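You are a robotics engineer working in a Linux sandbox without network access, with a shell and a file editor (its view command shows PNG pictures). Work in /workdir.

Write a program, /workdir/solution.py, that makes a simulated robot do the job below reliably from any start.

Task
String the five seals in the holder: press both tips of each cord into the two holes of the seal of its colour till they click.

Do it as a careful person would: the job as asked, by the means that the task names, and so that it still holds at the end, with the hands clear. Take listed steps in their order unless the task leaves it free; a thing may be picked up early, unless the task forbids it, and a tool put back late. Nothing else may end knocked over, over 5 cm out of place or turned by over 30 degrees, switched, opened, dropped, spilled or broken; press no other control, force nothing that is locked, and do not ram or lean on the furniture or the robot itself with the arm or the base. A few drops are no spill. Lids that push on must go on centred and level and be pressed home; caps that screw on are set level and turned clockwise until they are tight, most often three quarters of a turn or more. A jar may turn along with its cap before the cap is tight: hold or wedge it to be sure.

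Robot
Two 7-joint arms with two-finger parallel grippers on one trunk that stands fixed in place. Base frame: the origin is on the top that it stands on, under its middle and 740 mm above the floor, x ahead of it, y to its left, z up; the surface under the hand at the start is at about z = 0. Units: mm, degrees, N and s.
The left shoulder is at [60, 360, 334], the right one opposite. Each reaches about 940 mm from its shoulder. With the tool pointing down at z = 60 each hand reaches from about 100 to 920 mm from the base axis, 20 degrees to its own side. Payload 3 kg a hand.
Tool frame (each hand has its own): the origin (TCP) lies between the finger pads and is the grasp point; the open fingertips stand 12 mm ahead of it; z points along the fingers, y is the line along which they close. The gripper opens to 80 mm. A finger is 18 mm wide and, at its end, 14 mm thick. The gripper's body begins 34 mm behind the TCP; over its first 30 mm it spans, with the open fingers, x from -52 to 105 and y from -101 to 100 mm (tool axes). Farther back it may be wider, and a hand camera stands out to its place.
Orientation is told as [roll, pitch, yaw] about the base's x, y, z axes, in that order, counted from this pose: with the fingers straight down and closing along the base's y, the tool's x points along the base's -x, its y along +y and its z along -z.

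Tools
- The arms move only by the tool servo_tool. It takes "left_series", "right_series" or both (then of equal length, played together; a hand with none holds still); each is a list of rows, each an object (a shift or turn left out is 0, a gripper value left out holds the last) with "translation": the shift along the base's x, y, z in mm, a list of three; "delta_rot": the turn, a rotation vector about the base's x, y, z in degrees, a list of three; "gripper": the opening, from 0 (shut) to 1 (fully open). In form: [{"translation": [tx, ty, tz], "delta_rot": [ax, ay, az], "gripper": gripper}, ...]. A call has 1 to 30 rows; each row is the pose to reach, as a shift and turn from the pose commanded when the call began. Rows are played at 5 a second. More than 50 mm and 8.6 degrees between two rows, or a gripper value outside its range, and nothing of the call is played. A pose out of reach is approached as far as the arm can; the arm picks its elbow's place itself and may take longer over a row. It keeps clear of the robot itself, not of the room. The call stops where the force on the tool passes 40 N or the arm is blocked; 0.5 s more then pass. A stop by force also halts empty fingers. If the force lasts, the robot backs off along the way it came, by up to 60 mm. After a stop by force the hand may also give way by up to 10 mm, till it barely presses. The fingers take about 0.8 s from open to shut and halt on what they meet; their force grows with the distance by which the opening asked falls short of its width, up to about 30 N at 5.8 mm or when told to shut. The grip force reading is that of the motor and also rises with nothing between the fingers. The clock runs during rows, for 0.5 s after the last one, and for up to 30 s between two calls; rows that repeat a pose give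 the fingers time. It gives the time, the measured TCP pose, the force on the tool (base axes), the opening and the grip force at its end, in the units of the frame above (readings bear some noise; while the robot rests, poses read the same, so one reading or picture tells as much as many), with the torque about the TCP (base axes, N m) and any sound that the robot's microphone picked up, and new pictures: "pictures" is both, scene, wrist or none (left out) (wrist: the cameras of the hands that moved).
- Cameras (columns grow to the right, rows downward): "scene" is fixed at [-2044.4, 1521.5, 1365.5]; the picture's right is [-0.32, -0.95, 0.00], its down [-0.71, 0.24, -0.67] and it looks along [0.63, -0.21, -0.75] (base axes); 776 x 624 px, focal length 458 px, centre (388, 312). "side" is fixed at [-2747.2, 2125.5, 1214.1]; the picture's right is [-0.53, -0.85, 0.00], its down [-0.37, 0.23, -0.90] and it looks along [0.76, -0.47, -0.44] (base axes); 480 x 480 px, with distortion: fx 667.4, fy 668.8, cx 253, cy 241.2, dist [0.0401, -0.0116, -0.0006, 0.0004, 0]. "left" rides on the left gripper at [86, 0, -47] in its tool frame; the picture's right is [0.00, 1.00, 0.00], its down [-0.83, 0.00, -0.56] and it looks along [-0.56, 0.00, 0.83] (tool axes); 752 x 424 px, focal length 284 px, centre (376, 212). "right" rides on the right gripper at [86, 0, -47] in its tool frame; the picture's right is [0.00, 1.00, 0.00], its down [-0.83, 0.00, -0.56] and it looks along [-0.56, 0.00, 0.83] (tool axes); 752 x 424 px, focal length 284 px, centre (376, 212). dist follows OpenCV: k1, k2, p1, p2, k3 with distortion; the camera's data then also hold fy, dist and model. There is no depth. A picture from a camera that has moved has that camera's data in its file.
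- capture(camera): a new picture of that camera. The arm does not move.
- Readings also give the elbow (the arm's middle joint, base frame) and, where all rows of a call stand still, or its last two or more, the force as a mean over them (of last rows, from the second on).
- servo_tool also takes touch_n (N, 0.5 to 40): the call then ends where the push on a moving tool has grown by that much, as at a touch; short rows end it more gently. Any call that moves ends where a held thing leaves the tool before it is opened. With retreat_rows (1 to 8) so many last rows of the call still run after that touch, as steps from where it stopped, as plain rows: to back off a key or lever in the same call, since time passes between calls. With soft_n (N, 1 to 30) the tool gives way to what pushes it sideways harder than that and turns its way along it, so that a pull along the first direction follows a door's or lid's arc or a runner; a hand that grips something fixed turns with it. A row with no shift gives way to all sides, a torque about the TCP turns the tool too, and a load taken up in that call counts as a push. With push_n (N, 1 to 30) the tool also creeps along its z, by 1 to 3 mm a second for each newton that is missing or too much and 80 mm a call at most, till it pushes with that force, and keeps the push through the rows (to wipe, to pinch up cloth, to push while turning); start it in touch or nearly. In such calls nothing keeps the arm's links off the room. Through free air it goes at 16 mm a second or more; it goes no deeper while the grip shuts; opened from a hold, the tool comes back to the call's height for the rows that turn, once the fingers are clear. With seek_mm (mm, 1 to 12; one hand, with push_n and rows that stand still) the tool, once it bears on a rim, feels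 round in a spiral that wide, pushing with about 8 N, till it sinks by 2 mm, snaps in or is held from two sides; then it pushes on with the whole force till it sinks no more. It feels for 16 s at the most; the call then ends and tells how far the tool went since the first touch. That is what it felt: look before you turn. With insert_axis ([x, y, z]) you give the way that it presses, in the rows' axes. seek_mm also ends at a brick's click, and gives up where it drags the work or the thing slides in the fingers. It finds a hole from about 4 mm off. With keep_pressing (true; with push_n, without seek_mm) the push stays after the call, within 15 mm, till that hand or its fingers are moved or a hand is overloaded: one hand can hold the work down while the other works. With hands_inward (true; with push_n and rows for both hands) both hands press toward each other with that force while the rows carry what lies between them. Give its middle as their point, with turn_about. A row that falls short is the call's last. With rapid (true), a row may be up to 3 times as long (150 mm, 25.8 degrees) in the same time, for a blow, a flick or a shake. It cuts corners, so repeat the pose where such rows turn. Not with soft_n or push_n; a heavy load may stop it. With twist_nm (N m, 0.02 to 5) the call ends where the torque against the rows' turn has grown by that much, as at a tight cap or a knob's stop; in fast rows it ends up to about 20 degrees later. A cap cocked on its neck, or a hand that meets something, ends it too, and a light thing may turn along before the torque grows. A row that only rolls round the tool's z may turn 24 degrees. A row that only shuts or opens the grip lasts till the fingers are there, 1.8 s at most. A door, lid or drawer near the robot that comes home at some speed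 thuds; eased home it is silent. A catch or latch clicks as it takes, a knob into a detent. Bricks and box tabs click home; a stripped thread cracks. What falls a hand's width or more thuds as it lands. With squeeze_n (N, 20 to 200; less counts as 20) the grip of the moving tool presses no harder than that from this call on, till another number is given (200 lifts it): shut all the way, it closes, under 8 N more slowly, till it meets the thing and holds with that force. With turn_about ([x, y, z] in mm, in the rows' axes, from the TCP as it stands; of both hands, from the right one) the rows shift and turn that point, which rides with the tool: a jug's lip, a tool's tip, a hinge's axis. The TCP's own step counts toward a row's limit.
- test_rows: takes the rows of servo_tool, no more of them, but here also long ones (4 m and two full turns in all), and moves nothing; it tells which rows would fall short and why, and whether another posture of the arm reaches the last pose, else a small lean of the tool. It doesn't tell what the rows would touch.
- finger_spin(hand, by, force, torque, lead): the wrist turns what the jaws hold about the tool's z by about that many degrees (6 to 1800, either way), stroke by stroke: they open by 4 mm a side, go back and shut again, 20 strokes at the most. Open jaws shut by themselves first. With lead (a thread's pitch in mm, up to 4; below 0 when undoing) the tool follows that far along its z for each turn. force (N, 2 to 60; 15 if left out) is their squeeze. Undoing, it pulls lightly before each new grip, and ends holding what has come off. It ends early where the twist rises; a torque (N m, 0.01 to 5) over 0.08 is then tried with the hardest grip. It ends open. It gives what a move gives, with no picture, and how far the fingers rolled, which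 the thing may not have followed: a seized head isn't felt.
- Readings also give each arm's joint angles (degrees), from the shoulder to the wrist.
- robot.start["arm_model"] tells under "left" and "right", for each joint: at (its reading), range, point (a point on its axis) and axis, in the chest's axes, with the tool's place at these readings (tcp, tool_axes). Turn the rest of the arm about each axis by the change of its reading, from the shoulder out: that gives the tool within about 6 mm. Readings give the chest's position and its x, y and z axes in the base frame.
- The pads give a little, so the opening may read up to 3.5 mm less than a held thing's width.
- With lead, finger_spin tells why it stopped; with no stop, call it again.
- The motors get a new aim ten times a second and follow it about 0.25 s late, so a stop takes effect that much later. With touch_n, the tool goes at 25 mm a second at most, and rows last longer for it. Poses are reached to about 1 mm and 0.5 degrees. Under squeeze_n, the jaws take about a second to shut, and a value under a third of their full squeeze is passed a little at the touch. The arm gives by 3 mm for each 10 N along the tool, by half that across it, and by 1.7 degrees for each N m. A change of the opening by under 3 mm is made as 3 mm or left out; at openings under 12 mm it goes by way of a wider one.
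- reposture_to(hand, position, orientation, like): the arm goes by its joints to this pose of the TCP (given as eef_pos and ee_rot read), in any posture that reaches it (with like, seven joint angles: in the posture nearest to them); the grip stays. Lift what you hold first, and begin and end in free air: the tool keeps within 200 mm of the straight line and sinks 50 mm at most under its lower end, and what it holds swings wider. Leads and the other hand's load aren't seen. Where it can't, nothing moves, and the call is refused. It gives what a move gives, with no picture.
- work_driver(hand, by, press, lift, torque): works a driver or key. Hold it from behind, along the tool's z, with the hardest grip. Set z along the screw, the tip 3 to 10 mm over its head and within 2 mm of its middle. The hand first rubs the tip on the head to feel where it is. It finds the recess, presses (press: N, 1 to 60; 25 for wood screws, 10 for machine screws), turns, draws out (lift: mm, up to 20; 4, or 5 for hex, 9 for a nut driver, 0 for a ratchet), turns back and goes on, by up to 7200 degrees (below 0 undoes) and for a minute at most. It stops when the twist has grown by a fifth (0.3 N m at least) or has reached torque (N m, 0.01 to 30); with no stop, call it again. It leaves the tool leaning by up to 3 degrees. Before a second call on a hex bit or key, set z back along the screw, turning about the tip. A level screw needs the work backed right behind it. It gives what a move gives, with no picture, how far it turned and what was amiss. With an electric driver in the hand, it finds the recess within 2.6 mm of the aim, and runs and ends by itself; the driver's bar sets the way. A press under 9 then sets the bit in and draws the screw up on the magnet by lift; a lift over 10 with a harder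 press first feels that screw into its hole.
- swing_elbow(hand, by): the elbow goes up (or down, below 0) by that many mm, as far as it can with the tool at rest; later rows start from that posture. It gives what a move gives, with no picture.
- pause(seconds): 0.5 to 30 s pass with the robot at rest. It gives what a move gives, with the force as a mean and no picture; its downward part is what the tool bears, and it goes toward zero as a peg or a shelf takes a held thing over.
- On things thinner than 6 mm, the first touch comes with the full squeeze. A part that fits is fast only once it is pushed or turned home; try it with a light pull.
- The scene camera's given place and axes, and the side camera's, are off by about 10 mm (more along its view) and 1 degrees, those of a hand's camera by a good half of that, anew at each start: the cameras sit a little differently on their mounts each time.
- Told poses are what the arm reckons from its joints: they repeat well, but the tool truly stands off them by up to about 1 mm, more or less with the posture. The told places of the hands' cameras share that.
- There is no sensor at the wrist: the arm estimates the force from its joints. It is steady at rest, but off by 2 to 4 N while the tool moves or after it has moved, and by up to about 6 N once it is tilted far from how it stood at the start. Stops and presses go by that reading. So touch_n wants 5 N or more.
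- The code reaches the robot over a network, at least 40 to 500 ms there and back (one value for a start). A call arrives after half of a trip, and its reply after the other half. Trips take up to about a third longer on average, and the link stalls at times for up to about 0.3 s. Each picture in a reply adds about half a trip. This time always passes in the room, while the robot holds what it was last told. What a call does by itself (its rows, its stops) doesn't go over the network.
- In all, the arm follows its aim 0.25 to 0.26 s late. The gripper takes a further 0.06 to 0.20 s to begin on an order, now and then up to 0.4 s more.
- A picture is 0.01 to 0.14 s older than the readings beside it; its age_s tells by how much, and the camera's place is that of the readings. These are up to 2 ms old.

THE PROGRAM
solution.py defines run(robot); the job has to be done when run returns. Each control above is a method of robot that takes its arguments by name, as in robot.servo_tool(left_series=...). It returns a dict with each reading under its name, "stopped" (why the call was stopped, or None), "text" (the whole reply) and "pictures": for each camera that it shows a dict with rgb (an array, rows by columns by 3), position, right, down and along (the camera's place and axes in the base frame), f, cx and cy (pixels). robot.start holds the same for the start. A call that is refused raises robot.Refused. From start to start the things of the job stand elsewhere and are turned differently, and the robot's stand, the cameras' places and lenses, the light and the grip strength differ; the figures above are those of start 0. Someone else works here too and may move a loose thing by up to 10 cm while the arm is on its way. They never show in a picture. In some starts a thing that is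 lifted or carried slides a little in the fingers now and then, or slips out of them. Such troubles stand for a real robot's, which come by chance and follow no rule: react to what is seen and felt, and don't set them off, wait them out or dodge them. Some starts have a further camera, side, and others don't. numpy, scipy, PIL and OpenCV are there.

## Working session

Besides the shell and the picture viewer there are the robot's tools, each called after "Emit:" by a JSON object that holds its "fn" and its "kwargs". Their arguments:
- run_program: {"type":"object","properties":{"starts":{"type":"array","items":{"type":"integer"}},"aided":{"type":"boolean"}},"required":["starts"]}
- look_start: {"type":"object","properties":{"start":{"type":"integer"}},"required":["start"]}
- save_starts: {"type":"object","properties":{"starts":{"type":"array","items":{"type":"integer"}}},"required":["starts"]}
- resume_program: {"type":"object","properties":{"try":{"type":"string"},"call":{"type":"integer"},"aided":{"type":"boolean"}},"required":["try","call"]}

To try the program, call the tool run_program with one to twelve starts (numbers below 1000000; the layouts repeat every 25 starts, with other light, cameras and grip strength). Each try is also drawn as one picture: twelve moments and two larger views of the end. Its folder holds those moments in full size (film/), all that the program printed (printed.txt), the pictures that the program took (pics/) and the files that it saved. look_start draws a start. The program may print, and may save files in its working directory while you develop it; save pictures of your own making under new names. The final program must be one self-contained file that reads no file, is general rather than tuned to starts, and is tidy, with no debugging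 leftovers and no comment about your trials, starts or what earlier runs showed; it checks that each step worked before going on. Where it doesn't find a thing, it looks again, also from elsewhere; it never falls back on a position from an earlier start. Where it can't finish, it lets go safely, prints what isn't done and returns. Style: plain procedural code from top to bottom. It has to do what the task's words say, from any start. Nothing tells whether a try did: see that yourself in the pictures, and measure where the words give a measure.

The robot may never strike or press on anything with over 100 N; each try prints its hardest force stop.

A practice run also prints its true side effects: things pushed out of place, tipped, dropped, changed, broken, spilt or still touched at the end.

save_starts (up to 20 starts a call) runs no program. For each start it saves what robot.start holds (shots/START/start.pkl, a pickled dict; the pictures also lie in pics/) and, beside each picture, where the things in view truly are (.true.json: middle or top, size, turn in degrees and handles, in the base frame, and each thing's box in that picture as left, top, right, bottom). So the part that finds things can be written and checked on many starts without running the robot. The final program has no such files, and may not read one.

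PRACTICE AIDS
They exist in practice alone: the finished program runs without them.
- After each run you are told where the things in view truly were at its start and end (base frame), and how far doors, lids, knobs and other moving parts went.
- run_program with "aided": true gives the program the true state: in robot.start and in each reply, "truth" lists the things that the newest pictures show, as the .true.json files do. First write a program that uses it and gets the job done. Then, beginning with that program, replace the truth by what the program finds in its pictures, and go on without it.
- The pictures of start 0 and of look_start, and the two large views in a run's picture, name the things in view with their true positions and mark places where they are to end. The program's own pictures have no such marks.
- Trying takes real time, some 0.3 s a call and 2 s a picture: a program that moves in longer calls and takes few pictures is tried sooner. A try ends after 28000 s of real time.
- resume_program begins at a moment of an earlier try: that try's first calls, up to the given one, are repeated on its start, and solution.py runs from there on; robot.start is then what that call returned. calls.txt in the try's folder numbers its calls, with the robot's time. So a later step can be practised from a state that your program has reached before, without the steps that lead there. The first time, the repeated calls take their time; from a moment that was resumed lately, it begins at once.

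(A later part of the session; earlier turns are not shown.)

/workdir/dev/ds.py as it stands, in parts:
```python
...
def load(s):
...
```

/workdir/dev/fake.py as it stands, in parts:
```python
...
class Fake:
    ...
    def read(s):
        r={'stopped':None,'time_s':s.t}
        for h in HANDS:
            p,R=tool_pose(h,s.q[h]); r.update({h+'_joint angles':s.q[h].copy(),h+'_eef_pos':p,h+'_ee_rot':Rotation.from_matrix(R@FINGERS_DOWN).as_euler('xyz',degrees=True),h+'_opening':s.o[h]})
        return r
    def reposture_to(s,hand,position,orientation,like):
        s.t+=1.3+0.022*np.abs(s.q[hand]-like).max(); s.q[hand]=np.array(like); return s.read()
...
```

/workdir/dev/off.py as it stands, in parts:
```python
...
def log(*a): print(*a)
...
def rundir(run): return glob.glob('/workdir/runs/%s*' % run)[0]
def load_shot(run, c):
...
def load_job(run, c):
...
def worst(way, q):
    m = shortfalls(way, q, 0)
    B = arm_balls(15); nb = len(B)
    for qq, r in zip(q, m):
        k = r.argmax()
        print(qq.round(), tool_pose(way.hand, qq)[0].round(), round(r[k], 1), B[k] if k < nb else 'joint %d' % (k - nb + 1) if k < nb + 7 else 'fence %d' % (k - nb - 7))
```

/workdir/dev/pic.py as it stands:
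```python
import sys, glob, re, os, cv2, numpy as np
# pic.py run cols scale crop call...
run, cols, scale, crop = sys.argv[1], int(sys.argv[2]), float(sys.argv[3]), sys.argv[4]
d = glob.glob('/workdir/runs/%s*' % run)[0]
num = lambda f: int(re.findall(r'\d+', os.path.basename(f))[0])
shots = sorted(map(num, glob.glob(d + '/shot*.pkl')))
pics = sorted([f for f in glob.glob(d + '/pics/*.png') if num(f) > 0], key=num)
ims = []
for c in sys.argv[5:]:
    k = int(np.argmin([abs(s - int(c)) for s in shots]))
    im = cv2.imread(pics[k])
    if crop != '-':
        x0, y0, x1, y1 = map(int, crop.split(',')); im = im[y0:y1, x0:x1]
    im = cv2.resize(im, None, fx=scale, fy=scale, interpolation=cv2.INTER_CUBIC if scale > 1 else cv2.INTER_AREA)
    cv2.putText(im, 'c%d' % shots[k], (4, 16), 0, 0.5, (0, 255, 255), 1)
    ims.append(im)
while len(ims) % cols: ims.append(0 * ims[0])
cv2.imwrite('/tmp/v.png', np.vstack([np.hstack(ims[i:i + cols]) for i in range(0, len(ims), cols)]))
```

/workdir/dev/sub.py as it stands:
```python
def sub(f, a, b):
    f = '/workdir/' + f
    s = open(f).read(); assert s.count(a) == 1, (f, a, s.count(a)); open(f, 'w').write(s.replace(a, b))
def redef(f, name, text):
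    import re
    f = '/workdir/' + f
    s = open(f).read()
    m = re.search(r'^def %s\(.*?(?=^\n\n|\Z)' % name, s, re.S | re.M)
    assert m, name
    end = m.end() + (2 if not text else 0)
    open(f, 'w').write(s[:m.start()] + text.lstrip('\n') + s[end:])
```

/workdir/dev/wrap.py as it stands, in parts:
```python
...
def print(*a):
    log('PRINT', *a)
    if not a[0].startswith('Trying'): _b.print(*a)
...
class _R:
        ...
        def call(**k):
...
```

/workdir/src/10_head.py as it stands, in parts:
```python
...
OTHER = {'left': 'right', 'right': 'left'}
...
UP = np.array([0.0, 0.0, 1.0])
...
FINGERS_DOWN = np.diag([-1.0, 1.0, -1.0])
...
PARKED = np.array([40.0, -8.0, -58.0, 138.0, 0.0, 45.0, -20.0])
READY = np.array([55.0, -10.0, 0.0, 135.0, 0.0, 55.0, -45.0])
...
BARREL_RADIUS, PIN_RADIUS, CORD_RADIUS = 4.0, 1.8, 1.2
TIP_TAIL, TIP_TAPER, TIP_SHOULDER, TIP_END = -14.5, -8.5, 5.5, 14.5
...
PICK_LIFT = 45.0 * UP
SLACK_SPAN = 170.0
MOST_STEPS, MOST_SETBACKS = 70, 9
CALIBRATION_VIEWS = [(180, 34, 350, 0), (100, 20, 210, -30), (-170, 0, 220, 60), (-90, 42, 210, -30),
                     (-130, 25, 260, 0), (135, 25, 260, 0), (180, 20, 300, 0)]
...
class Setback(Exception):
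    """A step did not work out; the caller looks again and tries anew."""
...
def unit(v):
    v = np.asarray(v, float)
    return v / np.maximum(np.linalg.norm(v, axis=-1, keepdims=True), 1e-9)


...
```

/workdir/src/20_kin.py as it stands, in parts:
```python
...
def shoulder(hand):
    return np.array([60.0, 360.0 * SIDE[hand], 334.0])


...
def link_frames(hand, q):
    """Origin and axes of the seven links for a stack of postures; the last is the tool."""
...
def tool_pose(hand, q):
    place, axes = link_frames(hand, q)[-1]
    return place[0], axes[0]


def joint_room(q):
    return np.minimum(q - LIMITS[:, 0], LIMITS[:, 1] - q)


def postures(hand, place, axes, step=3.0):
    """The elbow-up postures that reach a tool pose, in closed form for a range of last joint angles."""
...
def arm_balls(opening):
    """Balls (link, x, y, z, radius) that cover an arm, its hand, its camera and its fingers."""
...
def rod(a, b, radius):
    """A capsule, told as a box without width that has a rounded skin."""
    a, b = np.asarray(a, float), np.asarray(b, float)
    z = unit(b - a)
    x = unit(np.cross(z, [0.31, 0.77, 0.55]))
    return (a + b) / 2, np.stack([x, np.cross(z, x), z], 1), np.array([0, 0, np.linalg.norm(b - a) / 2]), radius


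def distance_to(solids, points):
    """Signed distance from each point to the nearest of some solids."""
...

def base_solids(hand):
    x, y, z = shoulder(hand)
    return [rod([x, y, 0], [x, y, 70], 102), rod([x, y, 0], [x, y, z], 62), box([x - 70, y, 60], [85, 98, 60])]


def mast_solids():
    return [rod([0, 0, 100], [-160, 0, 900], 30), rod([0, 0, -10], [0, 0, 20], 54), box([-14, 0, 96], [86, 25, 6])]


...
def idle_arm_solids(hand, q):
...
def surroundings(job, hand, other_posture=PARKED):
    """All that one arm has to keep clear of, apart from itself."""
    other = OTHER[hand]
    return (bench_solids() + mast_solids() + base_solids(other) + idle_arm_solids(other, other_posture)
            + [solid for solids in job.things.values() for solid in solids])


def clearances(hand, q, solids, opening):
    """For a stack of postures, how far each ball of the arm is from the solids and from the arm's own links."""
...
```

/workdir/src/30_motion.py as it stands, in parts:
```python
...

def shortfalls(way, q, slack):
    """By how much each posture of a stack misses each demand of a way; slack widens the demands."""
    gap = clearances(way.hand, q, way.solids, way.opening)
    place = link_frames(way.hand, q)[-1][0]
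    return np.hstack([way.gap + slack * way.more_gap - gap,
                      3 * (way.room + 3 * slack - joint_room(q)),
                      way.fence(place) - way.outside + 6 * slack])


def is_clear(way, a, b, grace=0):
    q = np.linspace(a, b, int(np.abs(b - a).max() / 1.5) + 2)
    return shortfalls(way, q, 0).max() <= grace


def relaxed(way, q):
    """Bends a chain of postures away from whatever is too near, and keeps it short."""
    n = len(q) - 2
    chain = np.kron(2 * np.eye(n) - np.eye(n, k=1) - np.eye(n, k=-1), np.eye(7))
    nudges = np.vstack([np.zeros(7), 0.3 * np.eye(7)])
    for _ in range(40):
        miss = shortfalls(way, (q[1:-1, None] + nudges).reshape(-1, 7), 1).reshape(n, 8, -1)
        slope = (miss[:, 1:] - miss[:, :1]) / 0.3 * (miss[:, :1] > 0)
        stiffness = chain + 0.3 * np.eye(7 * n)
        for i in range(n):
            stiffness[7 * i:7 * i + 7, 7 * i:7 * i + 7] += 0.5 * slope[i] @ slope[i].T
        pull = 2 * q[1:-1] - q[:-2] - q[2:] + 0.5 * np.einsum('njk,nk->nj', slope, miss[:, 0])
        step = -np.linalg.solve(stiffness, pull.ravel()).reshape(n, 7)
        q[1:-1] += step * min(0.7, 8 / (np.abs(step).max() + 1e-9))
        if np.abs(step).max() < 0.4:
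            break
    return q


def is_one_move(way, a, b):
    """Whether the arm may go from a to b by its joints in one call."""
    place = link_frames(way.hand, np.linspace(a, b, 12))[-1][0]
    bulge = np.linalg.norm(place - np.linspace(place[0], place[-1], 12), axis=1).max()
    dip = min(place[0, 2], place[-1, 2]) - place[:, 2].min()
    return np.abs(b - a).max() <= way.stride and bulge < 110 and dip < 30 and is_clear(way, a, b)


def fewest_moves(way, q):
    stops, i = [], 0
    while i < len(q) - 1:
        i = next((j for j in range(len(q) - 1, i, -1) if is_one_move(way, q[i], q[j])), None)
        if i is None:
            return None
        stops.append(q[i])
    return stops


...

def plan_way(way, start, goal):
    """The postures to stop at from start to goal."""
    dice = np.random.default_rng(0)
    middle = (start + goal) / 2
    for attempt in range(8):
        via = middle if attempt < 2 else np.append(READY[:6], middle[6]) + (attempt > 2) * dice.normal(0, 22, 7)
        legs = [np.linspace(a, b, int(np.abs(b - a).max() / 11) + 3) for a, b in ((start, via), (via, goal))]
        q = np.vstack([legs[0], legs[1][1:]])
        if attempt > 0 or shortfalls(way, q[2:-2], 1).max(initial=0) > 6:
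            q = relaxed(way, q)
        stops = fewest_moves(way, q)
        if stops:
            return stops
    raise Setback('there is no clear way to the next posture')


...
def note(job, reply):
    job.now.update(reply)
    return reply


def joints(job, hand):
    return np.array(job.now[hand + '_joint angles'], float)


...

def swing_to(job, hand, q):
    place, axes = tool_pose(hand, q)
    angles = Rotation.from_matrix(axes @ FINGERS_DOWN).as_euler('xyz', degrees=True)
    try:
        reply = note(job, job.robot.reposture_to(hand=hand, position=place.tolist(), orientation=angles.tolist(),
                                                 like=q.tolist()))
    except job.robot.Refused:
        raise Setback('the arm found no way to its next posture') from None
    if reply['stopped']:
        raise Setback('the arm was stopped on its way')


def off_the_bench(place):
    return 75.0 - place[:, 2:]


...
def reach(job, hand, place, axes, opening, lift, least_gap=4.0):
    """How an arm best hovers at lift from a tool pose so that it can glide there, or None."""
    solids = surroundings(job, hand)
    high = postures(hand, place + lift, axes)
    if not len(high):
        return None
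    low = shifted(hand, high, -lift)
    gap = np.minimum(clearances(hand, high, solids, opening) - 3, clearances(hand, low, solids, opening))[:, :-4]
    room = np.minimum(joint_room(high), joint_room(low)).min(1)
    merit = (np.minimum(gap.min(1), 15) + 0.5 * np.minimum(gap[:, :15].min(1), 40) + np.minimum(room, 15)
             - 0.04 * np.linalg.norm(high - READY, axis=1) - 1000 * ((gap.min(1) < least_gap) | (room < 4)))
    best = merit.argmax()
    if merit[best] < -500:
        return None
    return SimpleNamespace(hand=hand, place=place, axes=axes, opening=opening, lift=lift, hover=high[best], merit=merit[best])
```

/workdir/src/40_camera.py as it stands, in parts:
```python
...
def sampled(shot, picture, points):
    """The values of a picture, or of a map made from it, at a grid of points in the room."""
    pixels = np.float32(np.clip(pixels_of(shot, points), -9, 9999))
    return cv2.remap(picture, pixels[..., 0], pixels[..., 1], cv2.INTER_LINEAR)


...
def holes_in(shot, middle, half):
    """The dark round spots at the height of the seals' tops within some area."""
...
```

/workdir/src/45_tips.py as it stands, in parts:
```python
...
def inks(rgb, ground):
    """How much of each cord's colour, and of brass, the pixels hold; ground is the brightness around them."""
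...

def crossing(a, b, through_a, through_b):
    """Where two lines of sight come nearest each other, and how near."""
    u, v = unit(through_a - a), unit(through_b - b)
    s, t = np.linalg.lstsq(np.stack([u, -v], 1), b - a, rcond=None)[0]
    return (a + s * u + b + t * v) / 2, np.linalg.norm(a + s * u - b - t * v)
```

```bash
cd /workdir && for s in 114 103 110; do grep -E "above| step" runs/013_start$s/log.txt | awk '/above/{n++} n==1' | sed -E 's/.*step \[ *[^ ]+ +[^ ]+ +([^ ]+) *\] \[.*, (.*)\] (None)?/\1:\2/; s/.*above.*, (.*)\]$/base \1/' | tr '\n' ' '; echo; done; grep -h "^grip" runs/00[5-9]*/printed.txt | cut -c1-60 | head -8; python3 - <<'E'
import pickle
s = pickle.load(open('/workdir/runs/013_start114/shot279.pkl','rb'))
print([t for t in s['truth'] if 'green' in t['name']][:3])
E
python3 dev/pic.py 013_start114 4 2.2 290,180,460,360 260 279 183 187
```

```text
base 0.1 -1.4:1.2 -2.2:2.5 -2.9:4.8 -3.8:8.4 -4.7:10.0 -5.:14.1 -7.1:11.5 -8.8:14.7snap 
base 0.8 -1.9:3.7 -2.3:6.0 -2.8:10.2 -3.5:11.6 -4.6:14.0 -4.8:14.9 -5.3:18.4 -6.6:19.9 -8.2:18.1snap 
base -1.3 -2.1:2.7 -2.6:4.9 -3.5:8.2 -3.9:10.3 -4.7:14.5 -5.5:16.9 -7.:16.1 -9.:16.2snap 
grip left 20 20.0 0.1 [-0.4, 0.3, -0.3] {'stopped': None, 't
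grip right 24 24.3 0.1 [-1.7, 2.4, -1.5] {'stopped': None, '
grip right 0 6.8 38.7 [1.0, 1.9, -0.5] {'stopped': None, 'ti
[{'name': 'green cord', 'centre': [191.0, -145.0, 40.0], 'corners': [[271.0, -158.0, 81.0], [115.0, -89.0, 8.0], [117.0, -103.0, 10.0], [271.0, -158.0, 81.0]], 'top_z': 94.0}, {'name': 'green cord tip', 'centre': [272.0, -159.0, 68.0], 'size': [8.0, 8.0, 29.0], 'yaw': 94.0, 'tilt': 7, 'foot_top_z': [53.0, 83.0]}, {'name': 'green cord tip', 'centre': [114.0, -77.0, 5.0], 'size': [8.0, 8.0, 29.0], 'yaw': -149.0, 'tilt': 78, 'foot_top_z': [-3.0, 13.0]}]
```

View /tmp/v.png

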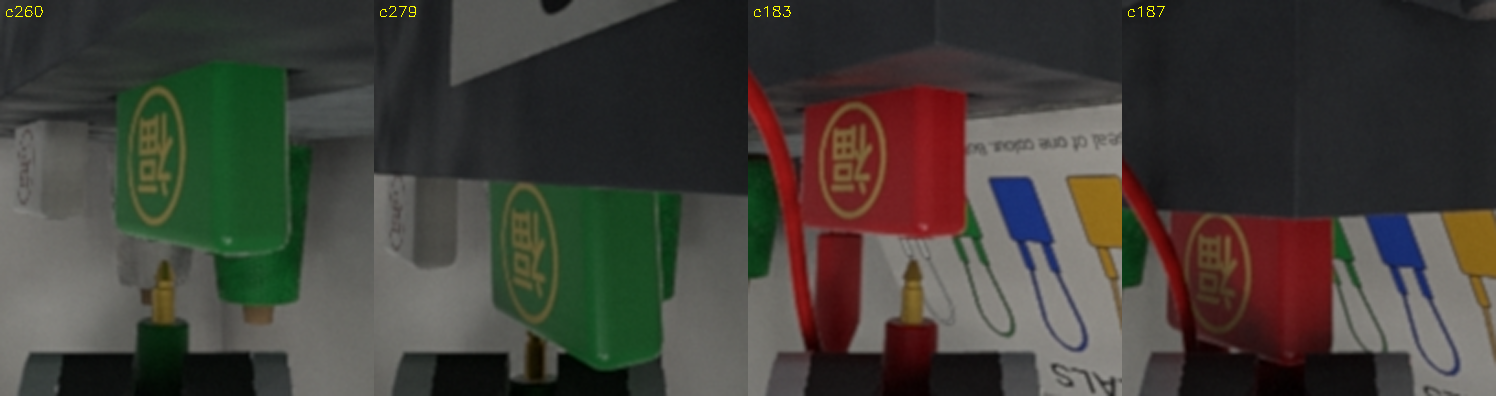

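```bash
cd /workdir && cat > /tmp/a.py <<'E'
exec(open('/workdir/dev/off.py').read())
job = load_job('013_start110', 228)
B = arm_balls(7)
def rep(hand, a, b):
    q = np.linspace(a, b, 30); P = link_frames(hand, q)[-1][0]
    out = []
    for name, solids in (('mast', mast_solids()), ('other', base_solids(OTHER[hand]) + idle_arm_solids(OTHER[hand], PARKED))):
        fr = link_frames(hand, q); link = B[:, 0].astype(int)
        C = np.concatenate([fr[k][0][:, None] + B[link == k, 1:4] @ fr[k][1].transpose(0, 2, 1) for k in range(1, 7)], 1)
        g = distance_to(solids, C) - B[:, 4]; i, k = np.unravel_index(g.argmin(), g.shape); out.append((name, round(g.min()), i, B[k, :4].tolist()))
    g = clearances(hand, q, [], 7); i, k = np.unravel_index(g.argmin(), g.shape); out.append(('self', round(g.min()), i, B[k, :4].tolist()))
    print(P[0].round(), P[-1].round(), 'minz', P[:, 2].min().round(), out)
rep('right', [65,12,-32,162,-144,-10,-12], [59,11,-2,155,-75,7,40])
rep('right', [65,12,-32,162,-144,-10,-12], [45,8,6,160,-125,9,-70])
rep('right', [66,11,-10,158,-69,3,38], [76,11,-22,160,-134,-8,10])
rep('right', [66,11,-10,158,-69,3,38], [84,13,-26,158,-132,-9,28])
for g in ([42,47.3,49.5,115.4,-84.2,80.6,-29.7],[77,27.2,10,122.6,-69.3,54.3,-39.1],[62,-11.5,1.9,161,39,35.5,-135.2],[68.8,2.2,-7.8,159,50.5,35.9,-33.5],[78.6,16.8,-26.8,149.5,-129.9,-11.1,-145.5]): rep('right', g, g)
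print()
for run in ('013_start109', '013_start110', '013_start114', '013_start103'):
    for line in open(rundir(run) + '/log.txt'):
        if ' above ' in line:
            c = int(line.split()[1][1:]); job = load_job(run, c)
            hole = np.array(re.search(r'\[(.*?)\]', line).group(1).split(), float)
            s = load_shot(run, c - 6); s3 = load_shot(run, c)
            sp = [p for p in holes_in(s, hole, (12, 12)) if np.linalg.norm(p - hole) < 5]
            ahead = unit(-s.axes[:, 0] * [1, 1, 0]); F = np.stack([ahead, s.axes[:, 1], UP], 1)
            tm = np.array(re.search(r'T-me \[(.*?)\]', line).group(1).split(), float)
            print(run[-3:], c, 'seen-hole', [(p - hole) @ F for p in sp], 'tip-hole', tm @ F)
E
python3 /tmp/a.py
```

```text
[ 202. -216.   55.] [219.  -8.  70.] minz 52.0 [('mast', 33, 29, [6.0, 0.0, 83.0, -52.0]), ('other', 248, 29, [6.0, -41.0, 8.0, -56.0]), ('self', 48, 2, [6.0, 0.0, 83.0, -52.0])]
[ 202. -216.   55.] [212. -95.  58.] minz 50.0 [('mast', 46, 29, [6.0, 0.0, -83.0, -52.0]), ('other', 302, 29, [6.0, 91.0, 0.0, -59.0]), ('self', 49, 0, [6.0, 0.0, 83.0, -52.0])]
[210. -23.  64.] [ 146. -130.   57.] minz 57.0 [('mast', 21, 3, [6.0, 0.0, 83.0, -52.0]), ('other', 259, 0, [6.0, -41.0, 8.0, -56.0]), ('self', 45, 29, [6.0, 0.0, 83.0, -52.0])]
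[210. -23.  64.] [ 138. -115.   54.] minz 54.0 [('mast', 18, 4, [6.0, 0.0, 83.0, -52.0]), ('other', 258, 2, [6.0, -41.0, 8.0, -56.0]), ('self', 49, 29, [6.0, 0.0, 83.0, -52.0])]
[197. 177.  65.] [197. 177.  65.] minz 65.0 [('mast', 38, 0, [4.0, 0.0, 82.0, 0.0]), ('other', 13, 0, [5.0, -86.0, 0.0, -38.0]), ('self', 61, 0, [6.0, 0.0, 83.0, -85.0])]
[189. 177.  95.] [189. 177.  95.] minz 95.0 [('mast', 20, 0, [4.0, 0.0, 82.0, 0.0]), ('other', 25, 0, [6.0, 0.0, -83.0, -85.0]), ('self', 57, 0, [6.0, 0.0, 83.0, -85.0])]
[193. -21. 162.] [193. -21. 162.] minz 162.0 [('mast', 119, 0, [6.0, 0.0, 10.5, 2.0]), ('other', 257, 0, [4.0, 0.0, 82.0, 0.0]), ('self', 61, 0, [6.0, 0.0, 0.0, -95.0])]
[191. -47.  92.] [191. -47.  92.] minz 92.0 [('mast', 90, 0, [6.0, 0.0, 83.0, -52.0]), ('other', 256, 0, [4.0, 0.0, 82.0, 0.0]), ('self', 59, 0, [6.0, 0.0, 83.0, -85.0])]
[202. -72.  58.] [202. -72.  58.] minz 58.0 [('mast', 28, 0, [6.0, 91.0, 0.0, -59.0]), ('other', 277, 0, [6.0, 91.0, 0.0, -59.0]), ('self', 61, 0, [6.0, 0.0, 0.0, -95.0])]

109 106 seen-hole [array([-0.7,  0.3,  0.1])] tip-hole [ 1.7 -0.2  0.6]
109 172 seen-hole [array([-0.6,  0.5,  0.1])] tip-hole [1.  0.5 0.6]
109 251 seen-hole [array([-0.4,  0.6,  0.1])] tip-hole [0.3 0.1 0.6]
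109 321 seen-hole [array([-0.5,  1.1,  0.1])] tip-hole [ 1.   0.8 -0.4]
110 109 seen-hole [array([ 0.6, -0.3,  0.1])] tip-hole [ 0.4 -0.4  0.6]
110 296 seen-hole [array([ 0.6, -0.1,  0.1])] tip-hole [-1.  -0.6 -0.4]
114 113 seen-hole [array([1.3, 0.5, 0. ])] tip-hole [0.1 0.4 0.5]
114 183 seen-hole [array([0.9, 0.8, 0. ])] tip-hole [ 0.7 -0.3  0.5]
114 260 seen-hole [array([ 0.5, -0.4,  0. ])] tip-hole [2.5 0.3 0.5]
103 192 seen-hole [array([ 0.7, -0.1,  0. ])] tip-hole [-0.   0.3 -0.5]
103 262 seen-hole [array([0.6, 0.4, 0. ])] tip-hole [-0.   0.3  0.5]
```

```bash
cd /workdir && for s in 109 110 114 103; do grep -B2 -E "[0-9] press " runs/013_start$s/log.txt | grep -E "fit|gripped" | cut -c6-130 | paste - - | sed 's/yaw.*tilt//' | head -4; done; cat > /tmp/a.py <<'E'
exec(open('/workdir/dev/off.py').read())
for run in ('013_start109', '013_start110', '013_start114', '013_start103'):
    lines = open(rundir(run) + '/log.txt').read().split('\n')
    for i, line in enumerate(lines):
        if ' above ' in line:
            c = int(line.split()[1][1:]); c0 = [int(l.split()[1][1:]) for l in lines[:i] if re.search(r'\d press ', l)][-1]
            out = []
            for k in (c0, c - 6, c - 3, c):
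                d = rundir(run); n = min(map(num, glob.glob(d + '/shot*.pkl')), key=lambda n: abs(n - k))
                s = pickle.load(open(d + '/shot%03d.pkl' % n, 'rb')); h = s['held']
                T = min((np.array(t['centre']) for t in s['truth'] if t['name'] == h.colour + ' cord tip'), key=lambda p: np.linalg.norm(p - s['place']))
                e = (T - s['place']) @ s['axes'] - h.centre
                out.append(np.array([e @ [-.707, 0, .707], e[1], e @ h.way]))
            print(run[-3:], c, *out)
E
python3 /tmp/a.py
```

```text
c88 fit [115.5  71.    2.8] -151 -1 T-me [0.5 0.  1.2]  90	c91 gripped [-0.3  0.8 -0.3] [-0.3  0.8 -0.2] 6.5 [0.8, -1.4, 1.8]
c154 fit [119.1  89.8   3.3] -179 -2 T-me [-0.1  0.2  0.7]  90	c157 gripped [0.1 0.3 0.1] [0.3 0.2 0.3] 6.5 [2.3, -1.3, 0.4]
c233 fit [131.5  99.6   3.5] -180 2 T-me [-0.5  0.4  0.5]  90	c236 gripped [ 0.   0.1 -0. ] [-0.1  0.1  0.1] 6.5 [2.5, -2.0, 0.2]
c278 fit [119.   62.3   2.8] -179 1 T-me [-0.  -0.3  1.2]  90	c282 gripped [-0.2 -0.3  0.5] [-0.  -0.3 -0.6] 6.8 [2.3, -1.2, 0.6]
c92 fit [ 103.8 -162.2    3.2] -179 0 T-me [0.2 0.2 0.8]  90	c95 gripped [ 1.  -0.5 -0.1] [ 1.  -0.4 -0. ] 6.5 [3.5, -2.2, 0.4]
c159 fit [ 103.  -130.4    3.3] -179 -3 T-me [-0.   0.4  0.7]  90	c163 gripped [0.  0.5 0.9] [-0.5 -0.6 -0.3] 6.8 [1.9, -0.9, 5.0]
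c184 fit [106.6 -99.8   4.6] 179 -8 T-me [ 0.4 -0.2  0.4]  84	c188 gripped [ 0.3 -0.4  1. ] [ 0.1 -0.3 -0. ] 6.8 [3.6, 0.7, 0.7]
c209 fit [ 107.6 -128.8    3.6] 180 0 T-me [-0.6 -0.2  0.4]  90	c212 gripped [-0.7 -0.3  0.3] [-0.6 -0.3  0.4] 6.5 [2.7, -1.5, -1.3]
c94 fit [120.2  88.6   2.5] 150 -1 T-me [-0.2 -0.6  1.5]  90	c98 gripped [-0.   0.1  0.6] [-0.  -0.1 -0.1] 6.6 [0.7, -0.3, -0.9]
c139 fit [120.7 140.5   3.4] 170 0 T-me [-0.7 -0.5  0.6]  90	c143 gripped [-0.6 -0.1  0.9] [0.5 1.5 0.7] 6.6 [-2.0, 3.5, 6.0]
c164 fit [120.6  60.8   3.4] 179 -2 T-me [-0.6 -0.8  0.6]  90	c168 gripped [ 0.  -0.1  1. ] [ 0.2 -0.9  0.4] 6.6 [-1.5, -4.7, 7.9]
c243 fit [ 132.6 -156.4    2.8] -180 -1 T-me [-0.6 -0.6  1.2]  90	c246 gripped [0.1 0.7 0.3] [0.1 0.7 0.4] 6.6 [-0.4, -0.5, -0.3]
c173 fit [121.  176.6   3. ] 155 1 T-me [-0.  -0.6  1. ]  90	c177 gripped [0.2 0.3 1.2] [-0.8 -1.1  0.6] 6.7 [1.5, -5.5, 9.3]
c244 fit [132.3 140.4   2.9] 180 0 T-me [-0.3 -0.4  1.1]  90	c247 gripped [ 0.  -0.1  0.1] [0.  0.  0.3] 6.6 [3.8, 0.9, 0.3]
109 106 [0.2 0.6 0. ] [ 1.1 -0.2 -0.6] [0.9 0.2 0.1] [ 2.  -0.  -0.3]
109 172 [-0.5  0.9  0.3] [0.6 0.2 0.2] [1.2 0.8 0.2] [ 1.   0.3 -0.2]
109 251 [-0.4  0.5  0.2] [ 1.1  0.2 -0.3] [ 1.   0.2 -0.1] [ 0.9  0.1 -0.3]
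109 321 [ 0.1 -0.   0. ] [ 1.3 -0.5  0.3] [ 1.1 -0.3  1.1] [0.9 0.7 1.1]
110 109 [ 0.4  0.3 -0.1] [ 0.6 -0.  -0.5] [ 0.7 -0.3 -0.7] [ 0.3 -0.2  0.1]
110 296 [ 0.3  0.1 -0.1] [ 0.5 -0.2  0.7] [-0.2 -0.1  1.1] [-0.2 -0.4  0.5]
114 113 [-0.3  0.2 -0.3] [ 0.2 -0.7 -0.1] [ 0.4 -0.1  0.3] [ 0.2 -0.1 -0.2]
114 183 [ 0.4 -0.5  0. ] [ 0.7 -0.4 -0.3] [ 1.2 -0.5  0. ] [ 1. -0.  0.]
114 260 [ 1.5 -0.4 -0.3] [ 1.9 -0.7  0.3] [ 1.9 -0.6  0.4] [2.  0.2 0.1]
103 192 [0.5 0.2 0.1] [-0.4 -0.2 -0.5] [-0.2 -0.4  0.4] [ 0.4 -0.2  0.6]
103 262 [ 0.5 -0.5  0.3] [ 0.2 -0.5 -0.5] [ 0.1 -0.5  0.1] [ 0.   0.6 -0.3]
```

```bash
cd /workdir && python3 - <<'E'
exec(open('dev/sub.py').read())
M = 'src/30_motion.py'
redef(M, 'shortfalls', '''
def shortfalls(way, q, slack):
    """By how much each posture of a stack misses each demand of a way; slack widens the demands."""
    gap = clearances(way.hand, q, way.solids, way.opening)
    return np.hstack([way.gap + slack * way.more_gap - gap, 3 * (way.room + 3 * slack - joint_room(q))])
''')
redef(M, 'relaxed', '''
def relaxed(way, q):
    """Bends a chain of postures toward its route and away from whatever is too near, and keeps it short."""
    n = len(q) - 2
    chain = np.kron(2 * np.eye(n) - np.eye(n, k=1) - np.eye(n, k=-1), np.eye(7))
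    nudges = np.vstack([np.zeros(7), 0.3 * np.eye(7)])
    aims = np.stack([np.interp(np.arange(1, n + 1) / (n + 1), ROUTE_SHARES, column) for column in way.route.T], 1)
    for _ in range(40):
        trials = (q[1:-1, None] + nudges).reshape(-1, 7)
        miss = shortfalls(way, trials, 1).reshape(n, 8, -1)
        stray = tool_places(way.hand, trials).reshape(n, 8, 3) - aims[:, None]
        tautness = 0.3 if way.carrying else np.where(stray[:, :1] * UP < 0, 0.2, 0.01)
        miss = np.dstack([miss * (miss[:, :1] > 0), tautness * stray])
        slope = (miss[:, 1:] - miss[:, :1]) / 0.3
        stiffness = chain + 0.3 * np.eye(7 * n)
        for i in range(n):
            stiffness[7 * i:7 * i + 7, 7 * i:7 * i + 7] += 0.5 * slope[i] @ slope[i].T
        pull = 2 * q[1:-1] - q[:-2] - q[2:] + 0.5 * np.einsum('njk,nk->nj', slope, miss[:, 0])
        step = -np.linalg.solve(stiffness, pull.ravel()).reshape(n, 7)
        q[1:-1] += step * min(0.7, 8 / (np.abs(step).max() + 1e-9))
        if np.abs(step).max() < 0.4:
            break
    return q
''')
redef(M, 'is_one_move', '''
def is_one_move(way, q):
    """Whether the arm may go from the first of some postures to the last by its joints in one call."""
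    place = tool_places(way.hand, np.linspace(q[0], q[-1], len(q)))
    stray = place - tool_places(way.hand, q)
    bulge = np.linalg.norm(place - np.linspace(place[0], place[-1], len(q)), axis=1).max()
    dip = min(place[0, 2], place[-1, 2]) - place[:, 2].min()
    stride, leeway = (80, 20) if way.carrying else (120, 150)
    return (np.abs(q[-1] - q[0]).max() <= stride and np.linalg.norm(stray, axis=1).max() < leeway
            and stray[:, 2].min() > -25 and bulge < 110 and dip < 30 and is_clear(way, q[0], q[-1]))
''')
sub(M, "if is_one_move(way, q[i], q[j])), None)", "if is_one_move(way, q[i:j + 1])), None)")
redef(M, 'new_way', '''
def new_way(job, hand, start, goal, corners):
    """The demands on a way between two postures.  A tip is carried by two corners; an empty hand stays over the cords."""
    ends, opening = np.array([start, goal]), job.now[hand + '_opening']
    solids = surroundings(job, hand, joints(job, OTHER[hand]))
    gap = clearances(hand, ends, solids, opening).min(0)
    a, b = tool_places(hand, ends)
    route = a + np.outer(ROUTE_SHARES, b - a)
    route[1:3] = np.maximum(route[1:3], [-np.inf, -np.inf, FREE_HEIGHT]) if corners is None else corners
    return SimpleNamespace(hand=hand, solids=solids, opening=opening, route=route, carrying=corners is not None,
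                           gap=np.minimum(gap - 2, 14.0), more_gap=np.clip(gap - 10, 5, 14),
                           room=np.minimum(joint_room(ends).min(0) - 0.1, 3.0))
''')
redef(M, 'plan_way', '''
def plan_way(way, start, goal, dice, detour):
    """The postures to stop at from start to goal, by the shortest way that is clear or by a detour."""
    middle = (start + goal) / 2
    for attempt in range(detour, detour + 7):
        via = np.append(READY[:6], middle[6]) + (attempt > 1) * dice.normal(0, 22, 7) if attempt else middle
        legs = [np.linspace(a, b, int(np.abs(b - a).max() / 11) + 4) for a, b in ((start, via), (via, goal))]
        stops = fewest_moves(way, relaxed(way, np.vstack([legs[0], legs[1][1:]])))
        if stops:
            if attempt: log('detour', attempt, start.round().tolist(), goal.round().tolist())  #D
            return stops
    log('NOWAY', way.hand, start.round(1).tolist(), goal.round(1).tolist())  #D
    raise Setback('there is no clear way to the next posture')
''')
redef(M, 'swing_to', '''
def swing_to(job, hand, q):
    """Moves an arm by its joints; tells whether it took the order."""
    place, axes = tool_pose(hand, q)
    angles = Rotation.from_matrix(axes @ FINGERS_DOWN).as_euler('xyz', degrees=True)
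    try:
        reply = note(job, job.robot.reposture_to(hand=hand, position=place.tolist(), orientation=angles.tolist(),
                                                 like=q.tolist()))
    except job.robot.Refused:
        return False
    if reply['stopped']:
        raise Setback('the arm was stopped on its way')
    return True
''')
redef(M, 'off_the_bench', '')
redef(M, 'travel', '''
def travel(job, hand, goal, corners=None):
    """Takes an arm to a posture through free air, and plans anew where it strays from the way or refuses it."""
    stops, refusals = [], 0
    while refusals < 8:
        q = joints(job, hand)
        way = new_way(job, hand, q, goal, corners)
        if not stops or not is_clear(way, q, stops[0], 3):
            stops = plan_way(way, q, goal, job.dice, int(refusals) // 2)
            refusals += 0.25
        if swing_to(job, hand, stops[0]):
            stops.pop(0)
            if not stops:
                return
        else:
            refusals += 1
            if not swing_to(job, hand, (q + stops[0]) / 2):
                stops, refusals = [], refusals + 1
    raise Setback('the arm does not keep to its way')
''')
sub(M, '''             - 0.04 * np.linalg.norm(high - READY, axis=1) - 1000''', '''             - 0.04 * np.linalg.norm((high - READY)[:, :6], axis=1) - 0.6 * np.clip(25 - high[:, 5], 0, 30)
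             - 1000''')
sub('src/20_kin.py', '''def joint_room(q):''', '''def tool_places(hand, q):
    return link_frames(hand, q)[-1][0]


def joint_room(q):''')
sub('src/20_kin.py', '''def base_solids(hand):
    x, y, z = shoulder(hand)
    return [rod([x, y, 0], [x, y, 70], 102), rod([x, y, 0], [x, y, z], 62),''', '''def base_solids(hand, spare=0):
    x, y, z = shoulder(hand)
    return [rod([x, y, 0], [x, y, 70], 102), rod([x, y, 0], [x, y, z], 62 + spare),''')
sub('src/20_kin.py', "base_solids(other) + idle", "base_solids(other, 40) + idle")
sub('src/10_head.py', "SLACK_SPAN = 170.0\n", "SLACK_SPAN = 170.0\nROUTE_SHARES, FREE_HEIGHT = (0, 0.2, 0.8, 1), 110.0\n")

redef('src/45_tips.py', 'crossing', '''
def slide_in(shots, held):
    """How far a held tip has slid along itself and aside, from the edges that all of some shots show round its pin."""
    step = 0.25
    t, s = np.mgrid[-4:25:step, -7:7:step]
    points = held.centre + t[..., None] * held.way + s[..., None] * np.array([0, 1, 0])
    views = [sampled(shot, shot.rgb, shot.place + points @ shot.axes.T) for shot in shots]
    slopes = np.array([np.gradient(cv2.GaussianBlur(np.log(view + 0.15), (0, 0), 1), step, axis=(0, 1)) for view in views])
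    along, across = np.minimum(np.linalg.norm(slopes, axis=-1), 0.6).min(0)
    brass = np.min([inks(view, 1)['brass'] for view in views], 0)
    slides = np.mgrid[-7:7.1:step, -2:2.1:step].reshape(2, -1).T

    def mean_at(values, marks):
        cells = np.int32(np.round((slides[:, None] + [(a, k * b) for a, b in marks for k in (1, -1)] - [t[0, 0], s[0, 0]]) / step))
        return values[cells[..., 0], cells[..., 1]].mean(1)

    pin = mean_at(brass, [(a, 0.6) for a in (6.5, 8, 9.5, 11, 12.5)])
    score = (mean_at(across, [(a, PIN_RADIUS) for a in (6.5, 8, 9.5, 11)] + [(12.5, 1.4), (13.7, 0.9), (3.5, 4), (4.5, 4)])
             + mean_at(along, [(TIP_SHOULDER, 2.6), (TIP_SHOULDER, 3.3), (TIP_END, 0)]) * 0.6
             + pin * 0.4 - np.linalg.norm(slides, axis=1) * 0.01)
    return slides[score.argmax()], pin[score.argmax()]


def crossing(a, b, through_a, through_b):
    """Where two lines of sight come nearest each other, and how near."""
    u, v = unit(through_a - a), unit(through_b - b)
    s, t = np.linalg.lstsq(np.stack([u, -v], 1), b - a, rcond=None)[0]
    return (a + s * u + b + t * v) / 2, np.linalg.norm(a + s * u - b - t * v)
''')
E
cat > /tmp/a.py <<'E'
exec(open('/workdir/dev/off.py').read())
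import copy
for run in ('013_start109', '013_start110', '013_start114', '013_start103'):
    lines = open(rundir(run) + '/log.txt').read().split('\n')
    for i, line in enumerate(lines):
        if ' above ' in line:
            c = int(line.split()[1][1:]); c0 = [int(l.split()[1][1:]) for l in lines[:i] if re.search(r'\d press ', l)][-1]
            h = pickle.load(open(rundir(run) + '/shot%03d.pkl' % c, 'rb'))['held']
            S = [load_shot(run, k) for k in (c0, c - 6, c - 3)]
            out = []
            for off in (0, 4, -4):
                g = copy.copy(h); g.centre = h.centre - off * h.way
                for shots in (S[:1], S[1:]):
                    sl, b = slide_in(shots, g); out.append('%5.2f %5.2f %.2f' % (sl[0] - off, sl[1], b) if not off else '%5.2f' % (sl[0] - off))
            print(run[-3:], c, '%-5s' % h.colour, ' | '.join(out))
E
python3 /tmp/a.py
```

```text
109 106 blue  -0.25  0.00 0.98 | -0.25  0.25 1.00 | -0.25 | -0.25 | -0.25 |  0.50
109 172 blue   0.00  0.25 0.94 |  0.00  0.50 1.00 |  0.00 |  0.00 |  0.00 |  0.00
109 251 gold   0.25  0.25 1.00 |  0.00  0.50 1.00 | -0.25 |  0.00 |  0.50 |  0.00
109 321 gold   0.50  0.25 1.00 |  0.75  0.50 1.00 |  0.50 |  0.75 |  0.75 |  1.00
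110 109 white  0.25  0.00 0.98 |  0.00  0.00 1.00 |  0.25 |  0.00 |  0.25 |  0.00
110 296 blue   0.00  0.00 1.00 |  0.50 -0.25 1.00 | -0.25 |  0.50 |  0.00 |  0.50
114 113 red    0.50  0.50 0.95 |  0.25  0.25 1.00 |  0.50 |  0.25 |  0.50 |  0.25
114 183 red    0.25  0.25 1.00 |  0.25  0.50 1.00 |  0.25 |  0.25 |  0.25 |  0.25
114 260 green  0.75  0.25 1.00 |  0.00  0.50 1.00 |  0.75 |  0.00 |  0.75 |  0.25
103 192 gold   0.25  0.00 1.00 |  0.00  0.25 1.00 |  0.25 |  0.00 |  0.50 |  0.00
103 262 gold   0.00  0.00 0.95 |  0.00  0.25 1.00 |  0.00 | -0.25 |  0.00 |  0.00
```

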